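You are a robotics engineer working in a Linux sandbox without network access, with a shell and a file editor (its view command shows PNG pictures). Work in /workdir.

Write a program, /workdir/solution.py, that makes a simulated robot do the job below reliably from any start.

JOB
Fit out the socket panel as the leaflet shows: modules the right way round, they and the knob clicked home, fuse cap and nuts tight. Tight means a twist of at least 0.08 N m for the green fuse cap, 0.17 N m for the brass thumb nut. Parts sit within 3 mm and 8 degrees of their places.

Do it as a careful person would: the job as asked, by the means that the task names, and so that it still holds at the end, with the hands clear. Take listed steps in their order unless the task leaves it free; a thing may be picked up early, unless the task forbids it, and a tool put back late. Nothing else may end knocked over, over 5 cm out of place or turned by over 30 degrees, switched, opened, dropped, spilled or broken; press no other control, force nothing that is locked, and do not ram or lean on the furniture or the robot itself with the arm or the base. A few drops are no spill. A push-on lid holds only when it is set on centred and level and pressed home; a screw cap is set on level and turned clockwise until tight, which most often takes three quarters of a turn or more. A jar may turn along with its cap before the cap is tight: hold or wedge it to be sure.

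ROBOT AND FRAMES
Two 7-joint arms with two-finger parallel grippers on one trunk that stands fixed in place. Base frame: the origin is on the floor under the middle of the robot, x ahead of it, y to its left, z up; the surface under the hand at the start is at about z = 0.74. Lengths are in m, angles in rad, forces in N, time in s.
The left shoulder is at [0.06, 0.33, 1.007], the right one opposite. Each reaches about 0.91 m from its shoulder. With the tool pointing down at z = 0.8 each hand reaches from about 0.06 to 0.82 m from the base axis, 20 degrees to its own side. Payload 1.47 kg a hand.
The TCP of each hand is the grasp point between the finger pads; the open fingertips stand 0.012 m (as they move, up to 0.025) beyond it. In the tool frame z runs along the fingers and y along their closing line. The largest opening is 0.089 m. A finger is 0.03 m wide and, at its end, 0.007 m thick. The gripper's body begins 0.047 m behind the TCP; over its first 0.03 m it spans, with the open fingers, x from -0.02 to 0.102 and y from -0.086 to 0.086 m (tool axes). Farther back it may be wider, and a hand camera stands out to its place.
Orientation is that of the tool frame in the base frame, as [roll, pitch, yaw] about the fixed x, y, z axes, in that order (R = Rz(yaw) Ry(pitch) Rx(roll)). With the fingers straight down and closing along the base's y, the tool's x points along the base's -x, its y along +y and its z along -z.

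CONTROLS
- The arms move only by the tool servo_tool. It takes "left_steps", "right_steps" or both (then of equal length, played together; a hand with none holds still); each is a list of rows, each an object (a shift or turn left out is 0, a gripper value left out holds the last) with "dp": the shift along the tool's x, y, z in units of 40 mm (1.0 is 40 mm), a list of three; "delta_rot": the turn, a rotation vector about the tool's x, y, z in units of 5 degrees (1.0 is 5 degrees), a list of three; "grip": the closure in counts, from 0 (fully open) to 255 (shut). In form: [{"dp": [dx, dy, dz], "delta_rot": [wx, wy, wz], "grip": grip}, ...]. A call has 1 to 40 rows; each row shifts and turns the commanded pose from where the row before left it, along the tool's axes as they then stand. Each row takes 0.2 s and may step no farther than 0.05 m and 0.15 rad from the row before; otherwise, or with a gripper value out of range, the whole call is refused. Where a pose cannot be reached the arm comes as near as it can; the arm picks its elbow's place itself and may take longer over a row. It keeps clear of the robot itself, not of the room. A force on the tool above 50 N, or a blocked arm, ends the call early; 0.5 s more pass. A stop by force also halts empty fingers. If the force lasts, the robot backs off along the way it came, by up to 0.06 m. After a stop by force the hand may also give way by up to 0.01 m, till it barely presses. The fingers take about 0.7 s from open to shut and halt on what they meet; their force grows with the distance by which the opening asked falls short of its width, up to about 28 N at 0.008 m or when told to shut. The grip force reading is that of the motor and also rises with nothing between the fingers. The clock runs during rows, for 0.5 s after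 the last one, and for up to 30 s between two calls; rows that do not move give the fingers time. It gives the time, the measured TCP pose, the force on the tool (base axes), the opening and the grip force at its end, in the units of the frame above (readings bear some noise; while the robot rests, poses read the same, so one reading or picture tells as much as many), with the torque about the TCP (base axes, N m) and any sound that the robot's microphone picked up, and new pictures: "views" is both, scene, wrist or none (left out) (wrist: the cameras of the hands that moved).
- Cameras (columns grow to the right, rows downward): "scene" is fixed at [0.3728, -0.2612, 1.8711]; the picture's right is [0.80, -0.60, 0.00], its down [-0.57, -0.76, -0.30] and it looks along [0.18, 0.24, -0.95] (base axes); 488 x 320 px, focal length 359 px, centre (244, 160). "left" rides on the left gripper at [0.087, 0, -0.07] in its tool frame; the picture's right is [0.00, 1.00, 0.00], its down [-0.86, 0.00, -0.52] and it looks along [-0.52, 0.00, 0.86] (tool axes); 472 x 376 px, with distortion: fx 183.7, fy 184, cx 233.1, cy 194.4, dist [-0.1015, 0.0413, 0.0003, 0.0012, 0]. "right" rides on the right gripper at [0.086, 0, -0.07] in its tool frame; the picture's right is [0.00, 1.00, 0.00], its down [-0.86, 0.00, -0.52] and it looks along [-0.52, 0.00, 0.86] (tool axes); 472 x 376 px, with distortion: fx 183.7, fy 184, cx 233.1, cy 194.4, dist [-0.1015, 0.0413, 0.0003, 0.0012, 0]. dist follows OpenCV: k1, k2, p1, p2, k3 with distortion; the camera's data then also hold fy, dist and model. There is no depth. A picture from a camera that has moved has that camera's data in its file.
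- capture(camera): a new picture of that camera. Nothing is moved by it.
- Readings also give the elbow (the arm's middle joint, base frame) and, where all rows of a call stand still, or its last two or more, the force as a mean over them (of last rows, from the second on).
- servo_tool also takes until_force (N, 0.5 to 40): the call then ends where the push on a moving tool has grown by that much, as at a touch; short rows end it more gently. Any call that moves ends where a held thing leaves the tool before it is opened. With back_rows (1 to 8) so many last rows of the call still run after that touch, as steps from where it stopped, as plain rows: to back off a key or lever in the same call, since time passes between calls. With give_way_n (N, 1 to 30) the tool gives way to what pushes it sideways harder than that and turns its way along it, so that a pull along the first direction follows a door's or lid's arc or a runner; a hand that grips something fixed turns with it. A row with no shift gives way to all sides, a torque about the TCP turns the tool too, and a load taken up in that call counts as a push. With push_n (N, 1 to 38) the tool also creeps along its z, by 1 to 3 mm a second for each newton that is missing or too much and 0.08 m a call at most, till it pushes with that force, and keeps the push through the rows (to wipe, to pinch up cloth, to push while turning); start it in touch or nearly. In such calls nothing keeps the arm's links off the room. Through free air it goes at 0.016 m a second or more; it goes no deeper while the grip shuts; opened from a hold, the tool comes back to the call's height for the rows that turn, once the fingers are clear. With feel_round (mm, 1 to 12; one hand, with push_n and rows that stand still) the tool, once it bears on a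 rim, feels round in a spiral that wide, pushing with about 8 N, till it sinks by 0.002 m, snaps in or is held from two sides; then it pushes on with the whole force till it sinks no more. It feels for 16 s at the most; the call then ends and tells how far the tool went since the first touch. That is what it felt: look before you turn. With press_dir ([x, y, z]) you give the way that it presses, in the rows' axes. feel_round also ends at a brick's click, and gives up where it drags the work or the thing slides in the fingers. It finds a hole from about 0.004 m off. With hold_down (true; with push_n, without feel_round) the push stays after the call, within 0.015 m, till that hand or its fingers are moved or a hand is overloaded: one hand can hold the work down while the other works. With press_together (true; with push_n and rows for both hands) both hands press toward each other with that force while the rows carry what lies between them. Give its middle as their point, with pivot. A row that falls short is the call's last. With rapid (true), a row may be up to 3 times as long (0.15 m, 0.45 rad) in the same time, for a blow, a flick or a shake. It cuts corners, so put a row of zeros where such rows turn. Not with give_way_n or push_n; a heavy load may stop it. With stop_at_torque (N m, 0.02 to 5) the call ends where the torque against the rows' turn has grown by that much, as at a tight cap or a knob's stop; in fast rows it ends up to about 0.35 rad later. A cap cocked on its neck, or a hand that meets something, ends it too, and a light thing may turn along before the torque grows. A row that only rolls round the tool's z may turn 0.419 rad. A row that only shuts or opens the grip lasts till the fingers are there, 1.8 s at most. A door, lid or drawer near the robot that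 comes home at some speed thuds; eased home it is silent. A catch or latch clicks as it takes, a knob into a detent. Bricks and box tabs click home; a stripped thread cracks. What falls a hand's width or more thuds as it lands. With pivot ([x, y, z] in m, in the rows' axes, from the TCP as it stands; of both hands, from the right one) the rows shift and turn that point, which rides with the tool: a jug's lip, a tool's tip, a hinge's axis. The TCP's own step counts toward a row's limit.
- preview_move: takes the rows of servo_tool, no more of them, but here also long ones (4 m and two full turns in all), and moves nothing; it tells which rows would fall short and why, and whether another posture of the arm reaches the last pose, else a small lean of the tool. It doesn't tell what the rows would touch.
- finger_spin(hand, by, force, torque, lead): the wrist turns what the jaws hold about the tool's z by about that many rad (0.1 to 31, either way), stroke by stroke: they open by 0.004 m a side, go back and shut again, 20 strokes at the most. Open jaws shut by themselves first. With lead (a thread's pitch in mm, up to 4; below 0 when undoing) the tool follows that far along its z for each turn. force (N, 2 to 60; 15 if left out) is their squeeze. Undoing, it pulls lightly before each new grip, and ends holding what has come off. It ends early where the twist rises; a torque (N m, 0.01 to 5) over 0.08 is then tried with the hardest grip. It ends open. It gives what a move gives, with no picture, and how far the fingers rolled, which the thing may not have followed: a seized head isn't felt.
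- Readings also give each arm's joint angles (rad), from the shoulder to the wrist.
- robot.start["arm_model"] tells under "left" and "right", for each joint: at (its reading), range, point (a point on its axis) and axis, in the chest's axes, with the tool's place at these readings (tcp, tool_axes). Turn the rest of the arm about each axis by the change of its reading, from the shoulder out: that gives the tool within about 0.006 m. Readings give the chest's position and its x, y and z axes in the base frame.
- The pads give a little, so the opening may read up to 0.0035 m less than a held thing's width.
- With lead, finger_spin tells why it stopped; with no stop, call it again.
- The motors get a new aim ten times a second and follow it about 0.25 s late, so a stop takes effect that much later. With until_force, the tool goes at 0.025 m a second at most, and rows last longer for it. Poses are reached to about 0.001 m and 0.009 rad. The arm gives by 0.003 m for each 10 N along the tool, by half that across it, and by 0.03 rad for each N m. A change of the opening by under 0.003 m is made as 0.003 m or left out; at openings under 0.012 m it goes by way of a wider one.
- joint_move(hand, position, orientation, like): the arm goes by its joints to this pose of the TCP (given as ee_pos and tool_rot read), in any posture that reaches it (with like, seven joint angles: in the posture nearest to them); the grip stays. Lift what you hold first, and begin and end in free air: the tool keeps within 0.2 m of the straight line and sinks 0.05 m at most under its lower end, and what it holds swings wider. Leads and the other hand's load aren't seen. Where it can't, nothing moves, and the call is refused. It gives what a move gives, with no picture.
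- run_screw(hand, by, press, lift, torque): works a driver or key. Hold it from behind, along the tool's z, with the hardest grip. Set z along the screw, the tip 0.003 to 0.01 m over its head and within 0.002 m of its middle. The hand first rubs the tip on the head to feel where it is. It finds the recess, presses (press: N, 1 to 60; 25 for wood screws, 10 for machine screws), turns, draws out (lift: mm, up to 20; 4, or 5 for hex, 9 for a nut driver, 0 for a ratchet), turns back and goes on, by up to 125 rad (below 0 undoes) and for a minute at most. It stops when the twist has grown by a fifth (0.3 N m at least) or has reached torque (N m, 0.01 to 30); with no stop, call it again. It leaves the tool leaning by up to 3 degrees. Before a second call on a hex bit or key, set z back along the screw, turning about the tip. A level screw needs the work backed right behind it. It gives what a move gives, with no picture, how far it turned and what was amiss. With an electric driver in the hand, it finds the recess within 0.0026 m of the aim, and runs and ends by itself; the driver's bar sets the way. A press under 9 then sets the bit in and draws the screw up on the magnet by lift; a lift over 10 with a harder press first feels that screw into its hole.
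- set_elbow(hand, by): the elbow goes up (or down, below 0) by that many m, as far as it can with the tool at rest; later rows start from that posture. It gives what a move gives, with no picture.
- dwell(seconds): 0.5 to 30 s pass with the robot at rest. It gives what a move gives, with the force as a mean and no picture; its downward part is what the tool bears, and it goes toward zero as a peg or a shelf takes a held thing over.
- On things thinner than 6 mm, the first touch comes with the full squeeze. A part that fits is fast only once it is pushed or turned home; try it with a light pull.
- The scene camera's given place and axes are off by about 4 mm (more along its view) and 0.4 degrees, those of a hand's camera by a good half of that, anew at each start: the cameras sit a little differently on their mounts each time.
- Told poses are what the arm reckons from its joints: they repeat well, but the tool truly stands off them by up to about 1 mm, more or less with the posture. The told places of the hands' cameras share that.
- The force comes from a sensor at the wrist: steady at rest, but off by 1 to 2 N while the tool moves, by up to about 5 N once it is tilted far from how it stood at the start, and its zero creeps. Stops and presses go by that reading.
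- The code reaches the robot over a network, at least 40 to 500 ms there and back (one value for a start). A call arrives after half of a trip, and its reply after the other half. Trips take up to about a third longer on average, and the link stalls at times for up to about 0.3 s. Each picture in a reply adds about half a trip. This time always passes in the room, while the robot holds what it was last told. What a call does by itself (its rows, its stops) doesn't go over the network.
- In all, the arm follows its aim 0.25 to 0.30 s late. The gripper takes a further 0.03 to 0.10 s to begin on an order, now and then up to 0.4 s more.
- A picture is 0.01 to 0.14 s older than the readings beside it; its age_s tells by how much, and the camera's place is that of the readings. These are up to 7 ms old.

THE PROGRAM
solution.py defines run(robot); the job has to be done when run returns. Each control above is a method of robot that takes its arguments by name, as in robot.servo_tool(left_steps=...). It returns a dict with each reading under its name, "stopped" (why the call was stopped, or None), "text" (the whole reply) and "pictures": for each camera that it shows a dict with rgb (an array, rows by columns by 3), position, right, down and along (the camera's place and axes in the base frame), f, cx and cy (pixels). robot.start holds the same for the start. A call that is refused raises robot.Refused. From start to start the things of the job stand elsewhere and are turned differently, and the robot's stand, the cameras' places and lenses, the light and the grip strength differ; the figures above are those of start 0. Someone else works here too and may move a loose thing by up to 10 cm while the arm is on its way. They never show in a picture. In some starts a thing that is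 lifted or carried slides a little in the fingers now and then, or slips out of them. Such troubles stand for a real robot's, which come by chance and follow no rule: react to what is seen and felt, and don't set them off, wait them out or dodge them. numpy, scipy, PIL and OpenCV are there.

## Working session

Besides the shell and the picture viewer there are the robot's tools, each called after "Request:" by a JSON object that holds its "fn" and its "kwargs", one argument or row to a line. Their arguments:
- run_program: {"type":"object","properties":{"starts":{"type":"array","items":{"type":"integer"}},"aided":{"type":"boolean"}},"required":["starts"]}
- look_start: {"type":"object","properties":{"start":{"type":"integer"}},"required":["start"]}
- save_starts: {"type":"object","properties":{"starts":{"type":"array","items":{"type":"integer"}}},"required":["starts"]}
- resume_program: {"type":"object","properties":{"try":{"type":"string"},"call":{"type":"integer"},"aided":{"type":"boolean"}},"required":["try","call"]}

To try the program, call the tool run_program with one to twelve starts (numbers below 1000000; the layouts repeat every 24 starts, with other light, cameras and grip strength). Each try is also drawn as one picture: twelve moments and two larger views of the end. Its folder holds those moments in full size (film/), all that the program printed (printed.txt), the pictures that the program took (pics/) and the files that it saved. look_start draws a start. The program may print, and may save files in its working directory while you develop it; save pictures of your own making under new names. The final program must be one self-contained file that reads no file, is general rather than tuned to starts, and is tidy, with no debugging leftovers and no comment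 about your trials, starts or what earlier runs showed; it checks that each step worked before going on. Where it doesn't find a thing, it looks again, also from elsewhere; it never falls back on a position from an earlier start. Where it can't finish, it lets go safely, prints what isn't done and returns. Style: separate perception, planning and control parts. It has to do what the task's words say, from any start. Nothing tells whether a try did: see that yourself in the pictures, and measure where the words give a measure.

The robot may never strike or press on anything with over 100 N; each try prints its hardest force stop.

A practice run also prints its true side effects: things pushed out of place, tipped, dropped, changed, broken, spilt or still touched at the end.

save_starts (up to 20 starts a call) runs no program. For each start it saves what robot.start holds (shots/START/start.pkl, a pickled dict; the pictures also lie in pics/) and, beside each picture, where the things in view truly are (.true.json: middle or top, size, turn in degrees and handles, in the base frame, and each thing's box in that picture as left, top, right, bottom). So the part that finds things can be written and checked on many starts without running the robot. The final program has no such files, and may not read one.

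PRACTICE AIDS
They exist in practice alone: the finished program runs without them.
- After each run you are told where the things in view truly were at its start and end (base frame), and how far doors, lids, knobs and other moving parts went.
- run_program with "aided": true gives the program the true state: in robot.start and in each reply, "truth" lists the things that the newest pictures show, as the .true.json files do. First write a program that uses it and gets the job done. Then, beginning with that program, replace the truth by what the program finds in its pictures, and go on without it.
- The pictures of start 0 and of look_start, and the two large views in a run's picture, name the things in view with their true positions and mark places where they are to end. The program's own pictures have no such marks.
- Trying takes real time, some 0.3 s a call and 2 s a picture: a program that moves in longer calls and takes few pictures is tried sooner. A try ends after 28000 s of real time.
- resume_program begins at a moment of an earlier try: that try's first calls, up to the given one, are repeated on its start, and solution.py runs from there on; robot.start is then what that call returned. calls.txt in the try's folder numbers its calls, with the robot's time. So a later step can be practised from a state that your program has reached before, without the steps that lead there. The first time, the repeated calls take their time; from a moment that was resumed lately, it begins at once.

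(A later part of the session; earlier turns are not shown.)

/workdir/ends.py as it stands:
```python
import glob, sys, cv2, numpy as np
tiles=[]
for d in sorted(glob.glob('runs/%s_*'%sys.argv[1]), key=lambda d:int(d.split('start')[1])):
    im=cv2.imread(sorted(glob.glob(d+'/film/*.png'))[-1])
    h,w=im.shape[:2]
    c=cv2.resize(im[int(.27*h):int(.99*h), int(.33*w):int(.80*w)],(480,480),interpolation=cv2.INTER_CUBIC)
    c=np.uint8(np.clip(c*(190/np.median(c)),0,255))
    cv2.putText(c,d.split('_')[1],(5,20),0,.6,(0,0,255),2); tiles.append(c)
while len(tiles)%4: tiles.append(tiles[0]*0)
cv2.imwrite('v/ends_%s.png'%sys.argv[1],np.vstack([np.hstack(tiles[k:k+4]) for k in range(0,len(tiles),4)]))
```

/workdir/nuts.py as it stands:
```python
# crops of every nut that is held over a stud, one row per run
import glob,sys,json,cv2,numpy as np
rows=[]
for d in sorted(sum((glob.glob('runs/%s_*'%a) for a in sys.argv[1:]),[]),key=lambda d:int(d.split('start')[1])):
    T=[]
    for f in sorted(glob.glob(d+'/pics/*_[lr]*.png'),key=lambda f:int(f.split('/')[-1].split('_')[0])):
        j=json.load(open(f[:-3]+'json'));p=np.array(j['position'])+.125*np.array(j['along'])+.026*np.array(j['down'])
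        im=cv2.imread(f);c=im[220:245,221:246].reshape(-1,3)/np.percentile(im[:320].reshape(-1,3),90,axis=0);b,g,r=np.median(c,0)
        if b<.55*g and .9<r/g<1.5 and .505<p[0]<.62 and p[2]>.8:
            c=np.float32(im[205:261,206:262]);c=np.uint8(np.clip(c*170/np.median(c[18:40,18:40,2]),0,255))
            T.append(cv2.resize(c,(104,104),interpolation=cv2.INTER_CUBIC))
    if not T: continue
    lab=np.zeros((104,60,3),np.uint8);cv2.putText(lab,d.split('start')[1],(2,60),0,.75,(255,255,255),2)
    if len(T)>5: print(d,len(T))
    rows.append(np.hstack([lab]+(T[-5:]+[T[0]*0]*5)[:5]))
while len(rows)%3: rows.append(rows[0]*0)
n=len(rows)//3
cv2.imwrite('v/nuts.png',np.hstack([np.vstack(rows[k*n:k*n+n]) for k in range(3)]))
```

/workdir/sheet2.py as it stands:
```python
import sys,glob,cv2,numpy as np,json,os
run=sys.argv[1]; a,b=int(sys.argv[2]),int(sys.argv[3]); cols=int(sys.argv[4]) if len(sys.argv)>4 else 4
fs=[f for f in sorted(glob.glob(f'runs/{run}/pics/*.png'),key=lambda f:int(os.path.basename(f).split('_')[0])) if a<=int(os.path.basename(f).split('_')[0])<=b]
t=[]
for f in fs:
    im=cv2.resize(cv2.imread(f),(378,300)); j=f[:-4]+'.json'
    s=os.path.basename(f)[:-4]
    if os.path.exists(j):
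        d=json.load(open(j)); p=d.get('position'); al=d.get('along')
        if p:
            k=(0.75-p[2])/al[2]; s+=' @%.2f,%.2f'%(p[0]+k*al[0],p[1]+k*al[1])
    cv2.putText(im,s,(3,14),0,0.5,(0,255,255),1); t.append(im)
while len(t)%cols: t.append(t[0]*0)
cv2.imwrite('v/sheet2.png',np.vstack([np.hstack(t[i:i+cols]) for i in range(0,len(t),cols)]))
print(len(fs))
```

Request:
{"fn": "run_program", "kwargs": {
  "starts": [176,177,178,179,180,181,182,183]
}}

```text
start 176: the program ran to its end; ended at 1732 s after 867 calls; force stops 0; side effects: none; picture: runs/052_start176/film.png
truly, at the start (base frame, m): white cartridge fuse middle [0.771, 0.335, 0.76], turned 77.0 degrees; narrow cover plate middle [0.693, 0.074, 0.756], turned -88.0 degrees; wide cover plate middle [0.773, 0.076, 0.756], turned -88.0 degrees; white socket module middle [0.539, -0.303, 0.756], turned 104.0 degrees; white socket module middle [0.43, -0.395, 0.756], turned -49.0 degrees; white socket module middle [0.554, -0.21, 0.756], turned -104.0 degrees; grey charger module middle [0.624, -0.379, 0.756], turned 179.0 degrees; blue timer module middle [0.662, -0.246, 0.761], turned -79.0 degrees; white switch module middle [0.523, 0.374, 0.757], turned -79.0 degrees; white switch module middle [0.458, 0.455, 0.751], turned -177.0 degrees; white switch module middle [0.586, 0.323, 0.751], turned -83.0 degrees; white switch module middle [0.668, 0.458, 0.751], turned -81.0 degrees; red switch module middle [0.676, 0.357, 0.757], turned -78.0 degrees; amber pilot light middle [0.579, 0.402, 0.749], turned -74.0 degrees; black timer knob middle [0.686, -0.319, 0.748], turned 81.0 degrees; green fuse cap middle [0.789, 0.422, 0.754], turned -41.0 degrees
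truly, at the end (base frame, m): narrow cover plate middle [0.529, 0.07, 0.774], turned -90.0 degrees; wide cover plate middle [0.596, 0.07, 0.774], turned -90.0 degrees; white socket module middle [0.596, 0.042, 0.77], turned -90.0 degrees; white socket module middle [0.596, -0.015, 0.77], turned -90.0 degrees; white socket module middle [0.596, 0.099, 0.77], turned -90.0 degrees; grey charger module middle [0.596, -0.072, 0.77], turned -90.0 degrees; blue timer module middle [0.596, 0.156, 0.775], turned -90.0 degrees; white switch module middle [0.529, -0.015, 0.771], turned -90.0 degrees; white switch module middle [0.529, 0.042, 0.771], turned -90.0 degrees; white switch module middle [0.529, -0.072, 0.771], turned -90.0 degrees; white switch module middle [0.529, 0.099, 0.771], turned -89.0 degrees; red switch module middle [0.529, 0.213, 0.771], turned -90.0 degrees; amber pilot light middle [0.529, 0.156, 0.771], turned 105.0 degrees; black timer knob middle [0.596, 0.156, 0.795], turned 154.0 degrees; green fuse cap middle [0.596, 0.213, 0.793], turned -50.0 degrees; brass thumb nut middle [0.529, -0.12, 0.784], turned 26.0 degrees
The panel is fitted out.

start 177: the program ran to its end; ended at 1596 s after 876 calls; force stops 0; side effects: none; picture: runs/052_start177/film.png
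truly, at the start (base frame, m): white cartridge fuse middle [0.648, 0.334, 0.76], turned 94.0 degrees; narrow cover plate middle [0.709, -0.046, 0.756], turned -89.0 degrees; wide cover plate middle [0.789, -0.044, 0.756], turned -89.0 degrees; white socket module middle [0.539, -0.33, 0.756], turned -100.0 degrees; white socket module middle [0.469, -0.368, 0.756], turned 41.0 degrees; white socket module middle [0.611, -0.315, 0.756], turned -74.0 degrees; grey charger module middle [0.622, -0.413, 0.756], turned 36.0 degrees; blue timer module middle [0.679, -0.323, 0.761], turned -80.0 degrees; white switch module middle [0.434, 0.234, 0.757], turned -96.0 degrees; white switch module middle [0.472, 0.342, 0.757], turned -103.0 degrees; white switch module middle [0.612, 0.199, 0.751], turned 162.0 degrees; white switch module middle [0.483, 0.279, 0.757], turned -103.0 degrees; red switch module middle [0.573, 0.247, 0.757], turned -85.0 degrees; amber pilot light middle [0.442, 0.073, 0.749], turned -37.0 degrees; black timer knob middle [0.781, -0.426, 0.748], turned -10.0 degrees; green fuse cap middle [0.715, 0.398, 0.754], turned 44.0 degrees
truly, at the end (base frame, m): narrow cover plate middle [0.529, -0.03, 0.774], turned -90.0 degrees; wide cover plate middle [0.596, -0.03, 0.774], turned -90.0 degrees; white socket module middle [0.596, -0.001, 0.771], turned -90.0 degrees; white socket module middle [0.596, -0.058, 0.77], turned -90.0 degrees; white socket module middle [0.596, -0.115, 0.77], turned -90.0 degrees; grey charger module middle [0.596, -0.172, 0.77], turned -90.0 degrees; blue timer module middle [0.596, 0.056, 0.775], turned -90.0 degrees; white switch module middle [0.529, -0.172, 0.771], turned -90.0 degrees; white switch module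 middle [0.529, -0.001, 0.771], turned -90.0 degrees; white switch module middle [0.529, -0.115, 0.771], turned -90.0 degrees; white switch module middle [0.529, -0.059, 0.772], turned -90.0 degrees; red switch module middle [0.529, 0.113, 0.771], turned -90.0 degrees; amber pilot light middle [0.529, 0.056, 0.771], turned -100.0 degrees; black timer knob middle [0.596, 0.056, 0.795], turned 65.0 degrees; green fuse cap middle [0.596, 0.113, 0.793], turned 80.0 degrees; brass thumb nut middle [0.529, -0.22, 0.784], turned 95.0 degrees
Trying again: the right arm was stopped (right hand): the held thing left the tool.
Trying again: the white switch is not where it was.
Trying again: the right arm was stopped in row 1 (right hand): the held thing left the tool.
The panel is fitted out.

start 178: the program ran to its end; ended at 1900 s after 921 calls; force stops 0; side effects: none; picture: runs/052_start178/film.png
truly, at the start (base frame, m): white cartridge fuse middle [0.679, 0.379, 0.76], turned 77.0 degrees; narrow cover plate middle [0.714, 0.064, 0.756], turned -91.0 degrees; wide cover plate middle [0.794, 0.063, 0.756], turned -91.0 degrees; white socket module middle [0.446, -0.197, 0.756], turned -122.0 degrees; white socket module middle [0.478, -0.273, 0.756], turned -116.0 degrees; white socket module middle [0.593, -0.301, 0.756], turned -108.0 degrees; grey charger module middle [0.524, -0.409, 0.756], turned 149.0 degrees; blue timer module middle [0.688, -0.294, 0.761], turned 26.0 degrees; white switch module middle [0.404, 0.209, 0.751], turned 61.0 degrees; white switch module middle [0.403, 0.357, 0.751], turned 43.0 degrees; white switch module middle [0.604, 0.281, 0.751], turned -80.0 degrees; white switch module middle [0.596,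 0.395, 0.757], turned -74.0 degrees; red switch module middle [0.681, 0.3, 0.757], turned -94.0 degrees; amber pilot light middle [0.442, 0.277, 0.749], turned 174.0 degrees; black timer knob middle [0.688, -0.446, 0.748], turned 155.0 degrees; green fuse cap middle [0.868, 0.304, 0.754], turned -161.0 degrees
truly, at the end (base frame, m): narrow cover plate middle [0.529, 0.02, 0.774], turned -90.0 degrees; wide cover plate middle [0.596, 0.021, 0.774], turned -90.0 degrees; white socket module middle [0.596, 0.049, 0.77], turned -90.0 degrees; white socket module middle [0.596, -0.008, 0.77], turned -90.0 degrees; white socket module middle [0.596, -0.065, 0.77], turned -90.0 degrees; grey charger module middle [0.596, -0.122, 0.77], turned -90.0 degrees; blue timer module middle [0.596, 0.106, 0.775], turned -90.0 degrees; white switch module middle [0.529, -0.122, 0.771], turned -91.0 degrees; white switch module middle [0.529, -0.008, 0.771], turned -90.0 degrees; white switch module middle [0.529, -0.065, 0.772], turned -90.0 degrees; white switch module middle [0.529, 0.049, 0.771], turned -90.0 degrees; red switch module middle [0.529, 0.163, 0.772], turned -90.0 degrees; amber pilot light middle [0.529, 0.106, 0.771], turned -100.0 degrees; black timer knob middle [0.596, 0.106, 0.795], turned -145.0 degrees; green fuse cap middle [0.596, 0.163, 0.793], turned 129.0 degrees; brass thumb nut middle [0.529, -0.17, 0.784], turned -10.0 degrees
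Trying again: the right arm was stopped (right hand): the held thing left the tool.
Trying again: the fingers did not close on the pilot light as planned.
Trying again: the left arm was stopped (left hand): the held thing left the tool.
Trying again: the left arm was stopped (left hand): the held thing left the tool.
The panel is fitted out.

start 179: the program ran to its end; ended at 1486 s after 873 calls; force stops 0; side effects: none; picture: runs/052_start179/film.png
truly, at the start (base frame, m): white cartridge fuse middle [0.704, 0.341, 0.76], turned 64.0 degrees; narrow cover plate middle [0.7, 0.02, 0.756], turned -90.0 degrees; wide cover plate middle [0.78, 0.02, 0.756], turned -90.0 degrees; white socket module middle [0.461, -0.267, 0.756], turned -107.0 degrees; white socket module middle [0.426, -0.341, 0.756], turned -132.0 degrees; white socket module middle [0.574, -0.268, 0.756], turned -40.0 degrees; grey charger module middle [0.631, -0.361, 0.756], turned -103.0 degrees; blue timer module middle [0.675, -0.27, 0.761], turned -87.0 degrees; white switch module middle [0.433, 0.241, 0.757], turned -55.0 degrees; white switch module middle [0.38, 0.358, 0.757], turned -94.0 degrees; white switch module middle [0.544, 0.27, 0.751], turned -173.0 degrees; white switch module middle [0.592, 0.379, 0.751], turned 174.0 degrees; red switch module middle [0.673, 0.275, 0.751], turned -107.0 degrees; amber pilot light middle [0.39, 0.04, 0.749], turned 143.0 degrees; black timer knob middle [0.761, -0.352, 0.748], turned 5.0 degrees; green fuse cap middle [0.726, 0.452, 0.754], turned 178.0 degrees
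truly, at the end (base frame, m): narrow cover plate middle [0.529, 0.02, 0.774], turned -90.0 degrees; wide cover plate middle [0.596, 0.02, 0.774], turned -90.0 degrees; white socket module middle [0.596, 0.048, 0.77], turned -90.0 degrees; white socket module middle [0.596, -0.066, 0.77], turned -90.0 degrees; white socket module middle [0.596, -0.009, 0.77], turned -90.0 degrees; grey charger module middle [0.596, -0.123, 0.77], turned -90.0 degrees; blue timer module middle [0.596, 0.106, 0.775], turned -90.0 degrees; white switch module middle [0.529, -0.122, 0.772], turned -90.0 degrees; white switch module middle [0.529, -0.008, 0.772], turned -90.0 degrees; white switch module middle [0.529, -0.065, 0.771], turned -90.0 degrees; white switch module middle [0.529, 0.049, 0.771], turned -91.0 degrees; red switch module middle [0.529, 0.162, 0.771], turned -90.0 degrees; amber pilot light middle [0.529, 0.106, 0.771], turned -88.0 degrees; black timer knob middle [0.596, 0.105, 0.795], turned 50.0 degrees; green fuse cap middle [0.596, 0.162, 0.793], turned -158.0 degrees; brass thumb nut middle [0.529, -0.17, 0.784], turned 178.0 degrees
The panel is fitted out.

start 180: the program ran to its end; ended at 1907 s after 951 calls; force stops 0; side effects: none; picture: runs/052_start180/film.png
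truly, at the start (base frame, m): narrow cover plate middle [0.704, 0.044, 0.756], turned -87.0 degrees; wide cover plate middle [0.784, 0.048, 0.756], turned -87.0 degrees; white socket module middle [0.448, -0.198, 0.756], turned -94.0 degrees; white socket module middle [0.491, -0.339, 0.756], turned -81.0 degrees; white socket module middle [0.581, -0.278, 0.756], turned -86.0 degrees; grey charger module middle [0.618, -0.357, 0.756], turned -114.0 degrees; blue timer module middle [0.69, -0.291, 0.761], turned -68.0 degrees; white switch module middle [0.577, 0.29, 0.757], turned -88.0 degrees; white switch module middle [0.481, 0.353, 0.757], turned -73.0 degrees; white switch module middle [0.634, 0.251, 0.751], turned -92.0 degrees; white switch module middle [0.6, 0.348, 0.757], turned -111.0 degrees; red switch module middle [0.656, 0.349, 0.757], turned -104.0 degrees; amber pilot light middle [0.563, 0.423, 0.749], turned -100.0 degrees; black timer knob middle [0.717, -0.369, 0.748], turned 1.0 degrees; green fuse cap middle [0.811, 0.293, 0.754], turned 0.0 degrees; brass thumb nut middle [0.788, -0.202, 0.746], turned -180.0 degrees
truly, at the end (base frame, m): narrow cover plate middle [0.529, 0.021, 0.774], turned -90.0 degrees; wide cover plate middle [0.596, 0.021, 0.774], turned -90.0 degrees; white socket module middle [0.596, 0.049, 0.77], turned -90.0 degrees; white socket module middle [0.596, -0.065, 0.77], turned -90.0 degrees; white socket module middle [0.596, -0.008, 0.77], turned -90.0 degrees; grey charger module middle [0.596, -0.122, 0.77], turned -90.0 degrees; blue timer module middle [0.596, 0.106, 0.775], turned -89.0 degrees; white switch module middle [0.529, -0.122, 0.771], turned -90.0 degrees; white switch module middle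 [0.529, -0.008, 0.771], turned -90.0 degrees; white switch module middle [0.529, -0.065, 0.771], turned -89.0 degrees; white switch module middle [0.529, 0.049, 0.771], turned -89.0 degrees; red switch module middle [0.529, 0.163, 0.772], turned -90.0 degrees; amber pilot light middle [0.529, 0.106, 0.771], turned 91.0 degrees; black timer knob middle [0.596, 0.106, 0.795], turned 46.0 degrees; green fuse cap middle [0.596, 0.163, 0.793], turned 23.0 degrees; brass thumb nut middle [0.529, -0.17, 0.784], turned 73.0 degrees
Trying again: the socket at -86 mm in the wide row did not click home.
The panel is fitted out.

start 181: the program ran to its end; ended at 1885 s after 1040 calls; force stops 0; side effects: none; picture: runs/052_start181/film.png
truly, at the start (base frame, m): narrow cover plate middle [0.7, 0.02, 0.756], turned -90.0 degrees; wide cover plate middle [0.78, 0.02, 0.756], turned -90.0 degrees; white socket module middle [0.452, -0.213, 0.756], turned -75.0 degrees; white socket module middle [0.507, -0.325, 0.756], turned -119.0 degrees; white socket module middle [0.574, -0.276, 0.756], turned -88.0 degrees; grey charger module middle [0.706, -0.468, 0.756], turned 88.0 degrees; blue timer module middle [0.674, -0.26, 0.761], turned -46.0 degrees; white switch module middle [0.446, 0.246, 0.757], turned -55.0 degrees; white switch module middle [0.529, 0.409, 0.751], turned 114.0 degrees; white switch module middle [0.506, 0.311, 0.757], turned -92.0 degrees; white switch module middle [0.455, 0.296, 0.757], turned -86.0 degrees; red switch module middle [0.677, 0.286, 0.751], turned -141.0 degrees; amber pilot light middle [0.553, 0.355, 0.749], turned -161.0 degrees; black timer knob middle [0.652, -0.338, 0.748], turned 115.0 degrees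; green fuse cap middle [0.658, 0.367, 0.754], turned 116.0 degrees; brass thumb nut middle [0.845, -0.175, 0.746], turned 21.0 degrees
truly, at the end (base frame, m): narrow cover plate middle [0.529, 0.02, 0.774], turned -90.0 degrees; wide cover plate middle [0.596, 0.02, 0.774], turned -90.0 degrees; white socket module middle [0.596, 0.049, 0.77], turned -90.0 degrees; white socket module middle [0.596, -0.065, 0.77], turned -90.0 degrees; white socket module middle [0.596, -0.008, 0.77], turned -90.0 degrees; grey charger module middle [0.596, -0.122, 0.77], turned -90.0 degrees; blue timer module middle [0.596, 0.106, 0.775], turned -90.0 degrees; white switch module middle [0.529, -0.122, 0.771], turned -90.0 degrees; white switch module middle [0.529, 0.049, 0.771], turned -89.0 degrees; white switch module middle [0.529, -0.008, 0.771], turned -90.0 degrees; white switch module middle [0.529, -0.065, 0.771], turned -90.0 degrees; red switch module middle [0.529, 0.163, 0.771], turned -90.0 degrees; amber pilot light middle [0.529, 0.106, 0.771], turned -68.0 degrees; black timer knob middle [0.596, 0.106, 0.795], turned 161.0 degrees; green fuse cap middle [0.596, 0.163, 0.793], turned 107.0 degrees; brass thumb nut middle [0.529, -0.17, 0.784], turned 73.0 degrees
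Trying again: the left arm was stopped (left hand): the held thing left the tool.
Trying again: the thumb nut is not where it was.
Trying again: the right arm was stopped (right hand): the held thing left the tool.
Trying again: the right arm was stopped (right hand): the held thing left the tool.
The panel is fitted out.

start 182: the program ran to its end; ended at 1537 s after 856 calls; force stops 0; side effects: none; picture: runs/052_start182/film.png
truly, at the start (base frame, m): white cartridge fuse middle [0.718, 0.273, 0.76], turned 83.0 degrees; narrow cover plate middle [0.701, 0.026, 0.756], turned -91.0 degrees; wide cover plate middle [0.781, 0.025, 0.756], turned -91.0 degrees; white socket module middle [0.435, -0.157, 0.756], turned -84.0 degrees; white socket module middle [0.491, -0.258, 0.756], turned -66.0 degrees; white socket module middle [0.582, -0.272, 0.756], turned -85.0 degrees; grey charger module middle [0.609, -0.344, 0.756], turned -87.0 degrees; blue timer module middle [0.672, -0.265, 0.761], turned -103.0 degrees; white switch module middle [0.417, 0.278, 0.757], turned -98.0 degrees; white switch module middle [0.499, 0.392, 0.751], turned -61.0 degrees; white switch module middle [0.483, 0.269, 0.757], turned -78.0 degrees; white switch module middle [0.576, 0.312, 0.751], turned -103.0 degrees; red switch module middle [0.642, 0.303, 0.751], turned -160.0 degrees; amber pilot light middle [0.421, 0.088, 0.749], turned 90.0 degrees; black timer knob middle [0.734, -0.383, 0.748], turned 69.0 degrees; green fuse cap middle [0.768, 0.431, 0.754], turned -106.0 degrees
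truly, at the end (base frame, m): narrow cover plate middle [0.529, 0.02, 0.774], turned -90.0 degrees; wide cover plate middle [0.596, 0.02, 0.774], turned -90.0 degrees; white socket module middle [0.596, 0.049, 0.77], turned -90.0 degrees; white socket module middle [0.596, -0.008, 0.77], turned -90.0 degrees; white socket module middle [0.596, -0.065, 0.77], turned -90.0 degrees; grey charger module middle [0.596, -0.122, 0.77], turned -90.0 degrees; blue timer module middle [0.596, 0.106, 0.775], turned -90.0 degrees; white switch module middle [0.529, -0.122, 0.771], turned -90.0 degrees; white switch module middle [0.529, 0.049, 0.771], turned -90.0 degrees; white switch module middle [0.529, -0.065, 0.771], turned -90.0 degrees; white switch module middle [0.529, -0.008, 0.771], turned -89.0 degrees; red switch module middle [0.529, 0.163, 0.772], turned -90.0 degrees; amber pilot light middle [0.529, 0.106, 0.77], turned 90.0 degrees; black timer knob middle [0.596, 0.106, 0.795], turned 116.0 degrees; green fuse cap middle [0.596, 0.163, 0.793], turned -114.0 degrees; brass thumb nut middle [0.529, -0.17, 0.784], turned -81.0 degrees
Trying again: the socket is not where it was.
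The panel is fitted out.

start 183: the program ran to its end; ended at 1546 s after 809 calls; force stops 0; side effects: none; picture: runs/052_start183/film.png
truly, at the start (base frame, m): narrow cover plate middle [0.705, 0.019, 0.756], turned -90.0 degrees; wide cover plate middle [0.785, 0.02, 0.756], turned -90.0 degrees; white socket module middle [0.446, -0.174, 0.756], turned -101.0 degrees; white socket module middle [0.387, -0.33, 0.756], turned -129.0 degrees; white socket module middle [0.473, -0.244, 0.756], turned -96.0 degrees; grey charger module middle [0.636, -0.419, 0.756], turned -158.0 degrees; blue timer module middle [0.689, -0.24, 0.761], turned -86.0 degrees; white switch module middle [0.504, 0.281, 0.757], turned -123.0 degrees; white switch module middle [0.401, 0.354, 0.751], turned -96.0 degrees; white switch module middle [0.667, 0.331, 0.757], turned -98.0 degrees; white switch module middle [0.507, 0.369, 0.757], turned -60.0 degrees; red switch module middle [0.667, 0.275, 0.751], turned -143.0 degrees; amber pilot light middle [0.359, 0.039, 0.749], turned 176.0 degrees; black timer knob middle [0.74, -0.36, 0.748], turned 161.0 degrees; green fuse cap middle [0.618, 0.402, 0.754], turned 20.0 degrees; brass thumb nut middle [0.769, -0.214, 0.746], turned 94.0 degrees
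truly, at the end (base frame, m): narrow cover plate middle [0.529, 0.02, 0.774], turned -90.0 degrees; wide cover plate middle [0.596, 0.02, 0.774], turned -90.0 degrees; white socket module middle [0.596, 0.049, 0.77], turned -90.0 degrees; white socket module middle [0.596, -0.065, 0.77], turned -90.0 degrees; white socket module middle [0.596, -0.008, 0.77], turned -90.0 degrees; grey charger module middle [0.596, -0.122, 0.771], turned -90.0 degrees; blue timer module middle [0.596, 0.106, 0.775], turned -90.0 degrees; white switch module middle [0.529, -0.122, 0.772], turned -89.0 degrees; white switch module middle [0.529, -0.065, 0.772], turned -90.0 degrees; white switch module middle [0.529, 0.049, 0.771], turned -90.0 degrees; white switch module middle [0.529, -0.008, 0.771], turned -90.0 degrees; red switch module middle [0.529, 0.163, 0.772], turned -90.0 degrees; amber pilot light middle [0.529, 0.106, 0.771], turned -74.0 degrees; black timer knob middle [0.596, 0.106, 0.795], turned -153.0 degrees; green fuse cap middle [0.596, 0.163, 0.793], turned 57.0 degrees; brass thumb nut middle [0.529, -0.17, 0.784], turned 81.0 degrees
Trying again: the socket is not where it was.
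The panel is fitted out.
```

```bash
cd /workdir; python3 nuts.py 052; python3 pilots.py 052; python3 ends.py 052
```

```text
(no output)
```

View /workdir/v/nuts.png

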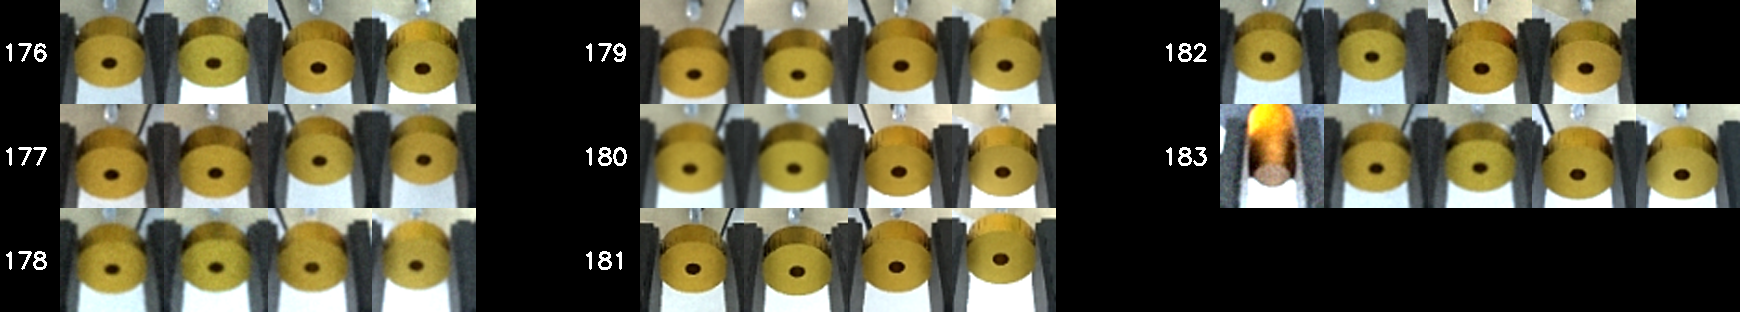

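View /workdir/v/pilots.png

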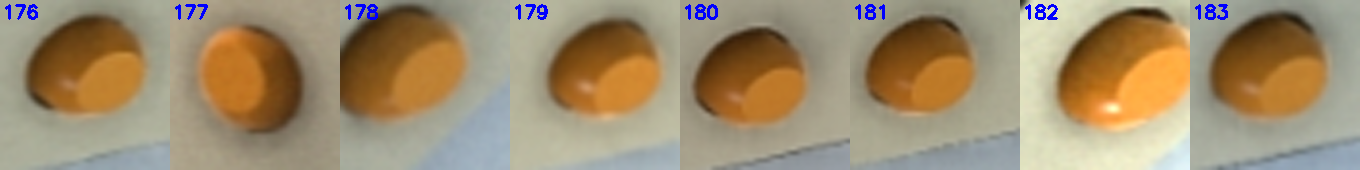

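View /workdir/v/ends_052.png

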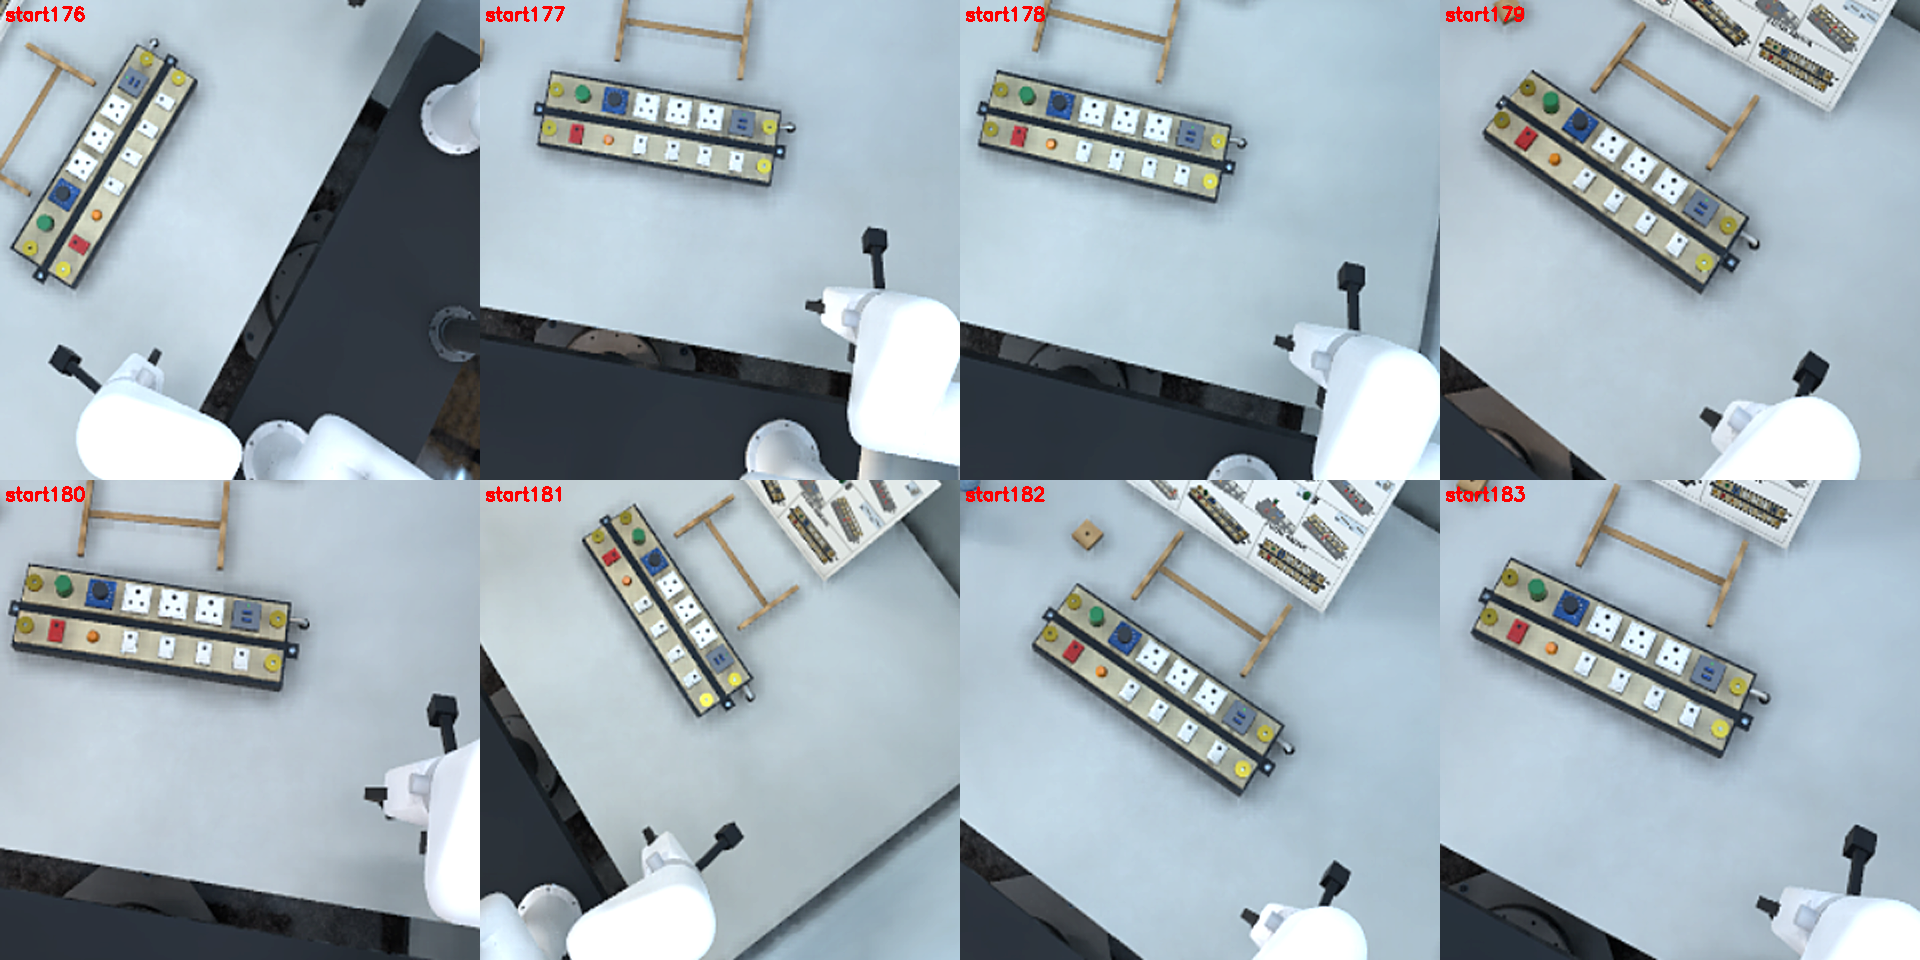

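```bash
cd /workdir && sed -n '60,150p' runs/052_start180/calls.txt | awk '{printf "%s %s %s| ", $1,$2,substr($4,1,1)}'; echo; ls runs/052_start180/pics | grep png | sort -n | sed -n '17,34p' | tr '\n' ' '; python3 sheet2.py 052_start180 90 160 4
```

```text
60 132.6 s| 61 134.4 s| 62 135.6 s| 63 137.0 s| 64 139.1 j| 65 140.3 j| 66 141.4 j| 67 142.7 j| 68 144.0 j| 69 145.3 j| 70 147.5 j| 71 148.7 s| 72 149.0 c| 73 150.5 s| 74 153.1 s| 75 156.5 s| 76 159.9 s| 77 162.3 s| 78 164.4 s| 79 165.8 s| 80 167.1 s| 81 169.8 j| 82 170.1 c| 83 171.5 s| 84 173.3 s| 85 175.1 s| 86 176.3 s| 87 177.5 s| 88 178.8 j| 89 180.7 j| 90 182.0 j| 91 183.1 j| 92 185.3 j| 93 186.8 j| 94 188.8 s| 95 189.0 c| 96 190.7 s| 97 192.5 s| 98 210.2 s| 99 212.7 s| 100 216.1 s| 101 219.4 s| 102 222.9 s| 103 225.2 s| 104 226.4 s| 105 228.2 s| 106 229.8 s| 107 232.0 j| 108 234.8 s| 109 236.2 s| 110 237.7 s| 111 239.9 j| 112 240.2 c| 113 241.6 s| 114 243.4 s| 115 245.2 s| 116 246.4 s| 117 247.6 s| 118 249.4 j| 119 250.8 j| 120 252.2 j| 121 253.3 s| 122 253.6 c| 123 255.8 s| 124 257.5 s| 125 258.7 s| 126 260.1 s| 127 262.4 j| 128 264.4 j| 129 264.7 c| 130 266.8 j| 131 268.3 s| 132 271.2 j| 133 271.5 c| 134 274.6 j| 135 277.9 j| 136 278.1 c| 137 284.3 j| 138 285.8 s| 139 289.0 j| 140 289.3 c| 141 291.5 s| 142 294.2 s| 143 296.2 s| 144 297.4 s| 145 298.6 s| 146 300.0 j| 147 301.4 j| 148 302.9 j| 149 304.3 j| 150 305.7 j| 
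043_right.png 047_right.png 062_right.png 073_right.png 090_right.png 102_right.png 116_right.png 137_right.png 148_right.png 156_left.png 160_right.png 164_left.png 168_right.png 184_right.png 193_right.png 196_right.png 199_right.png 214_right.png 7
```

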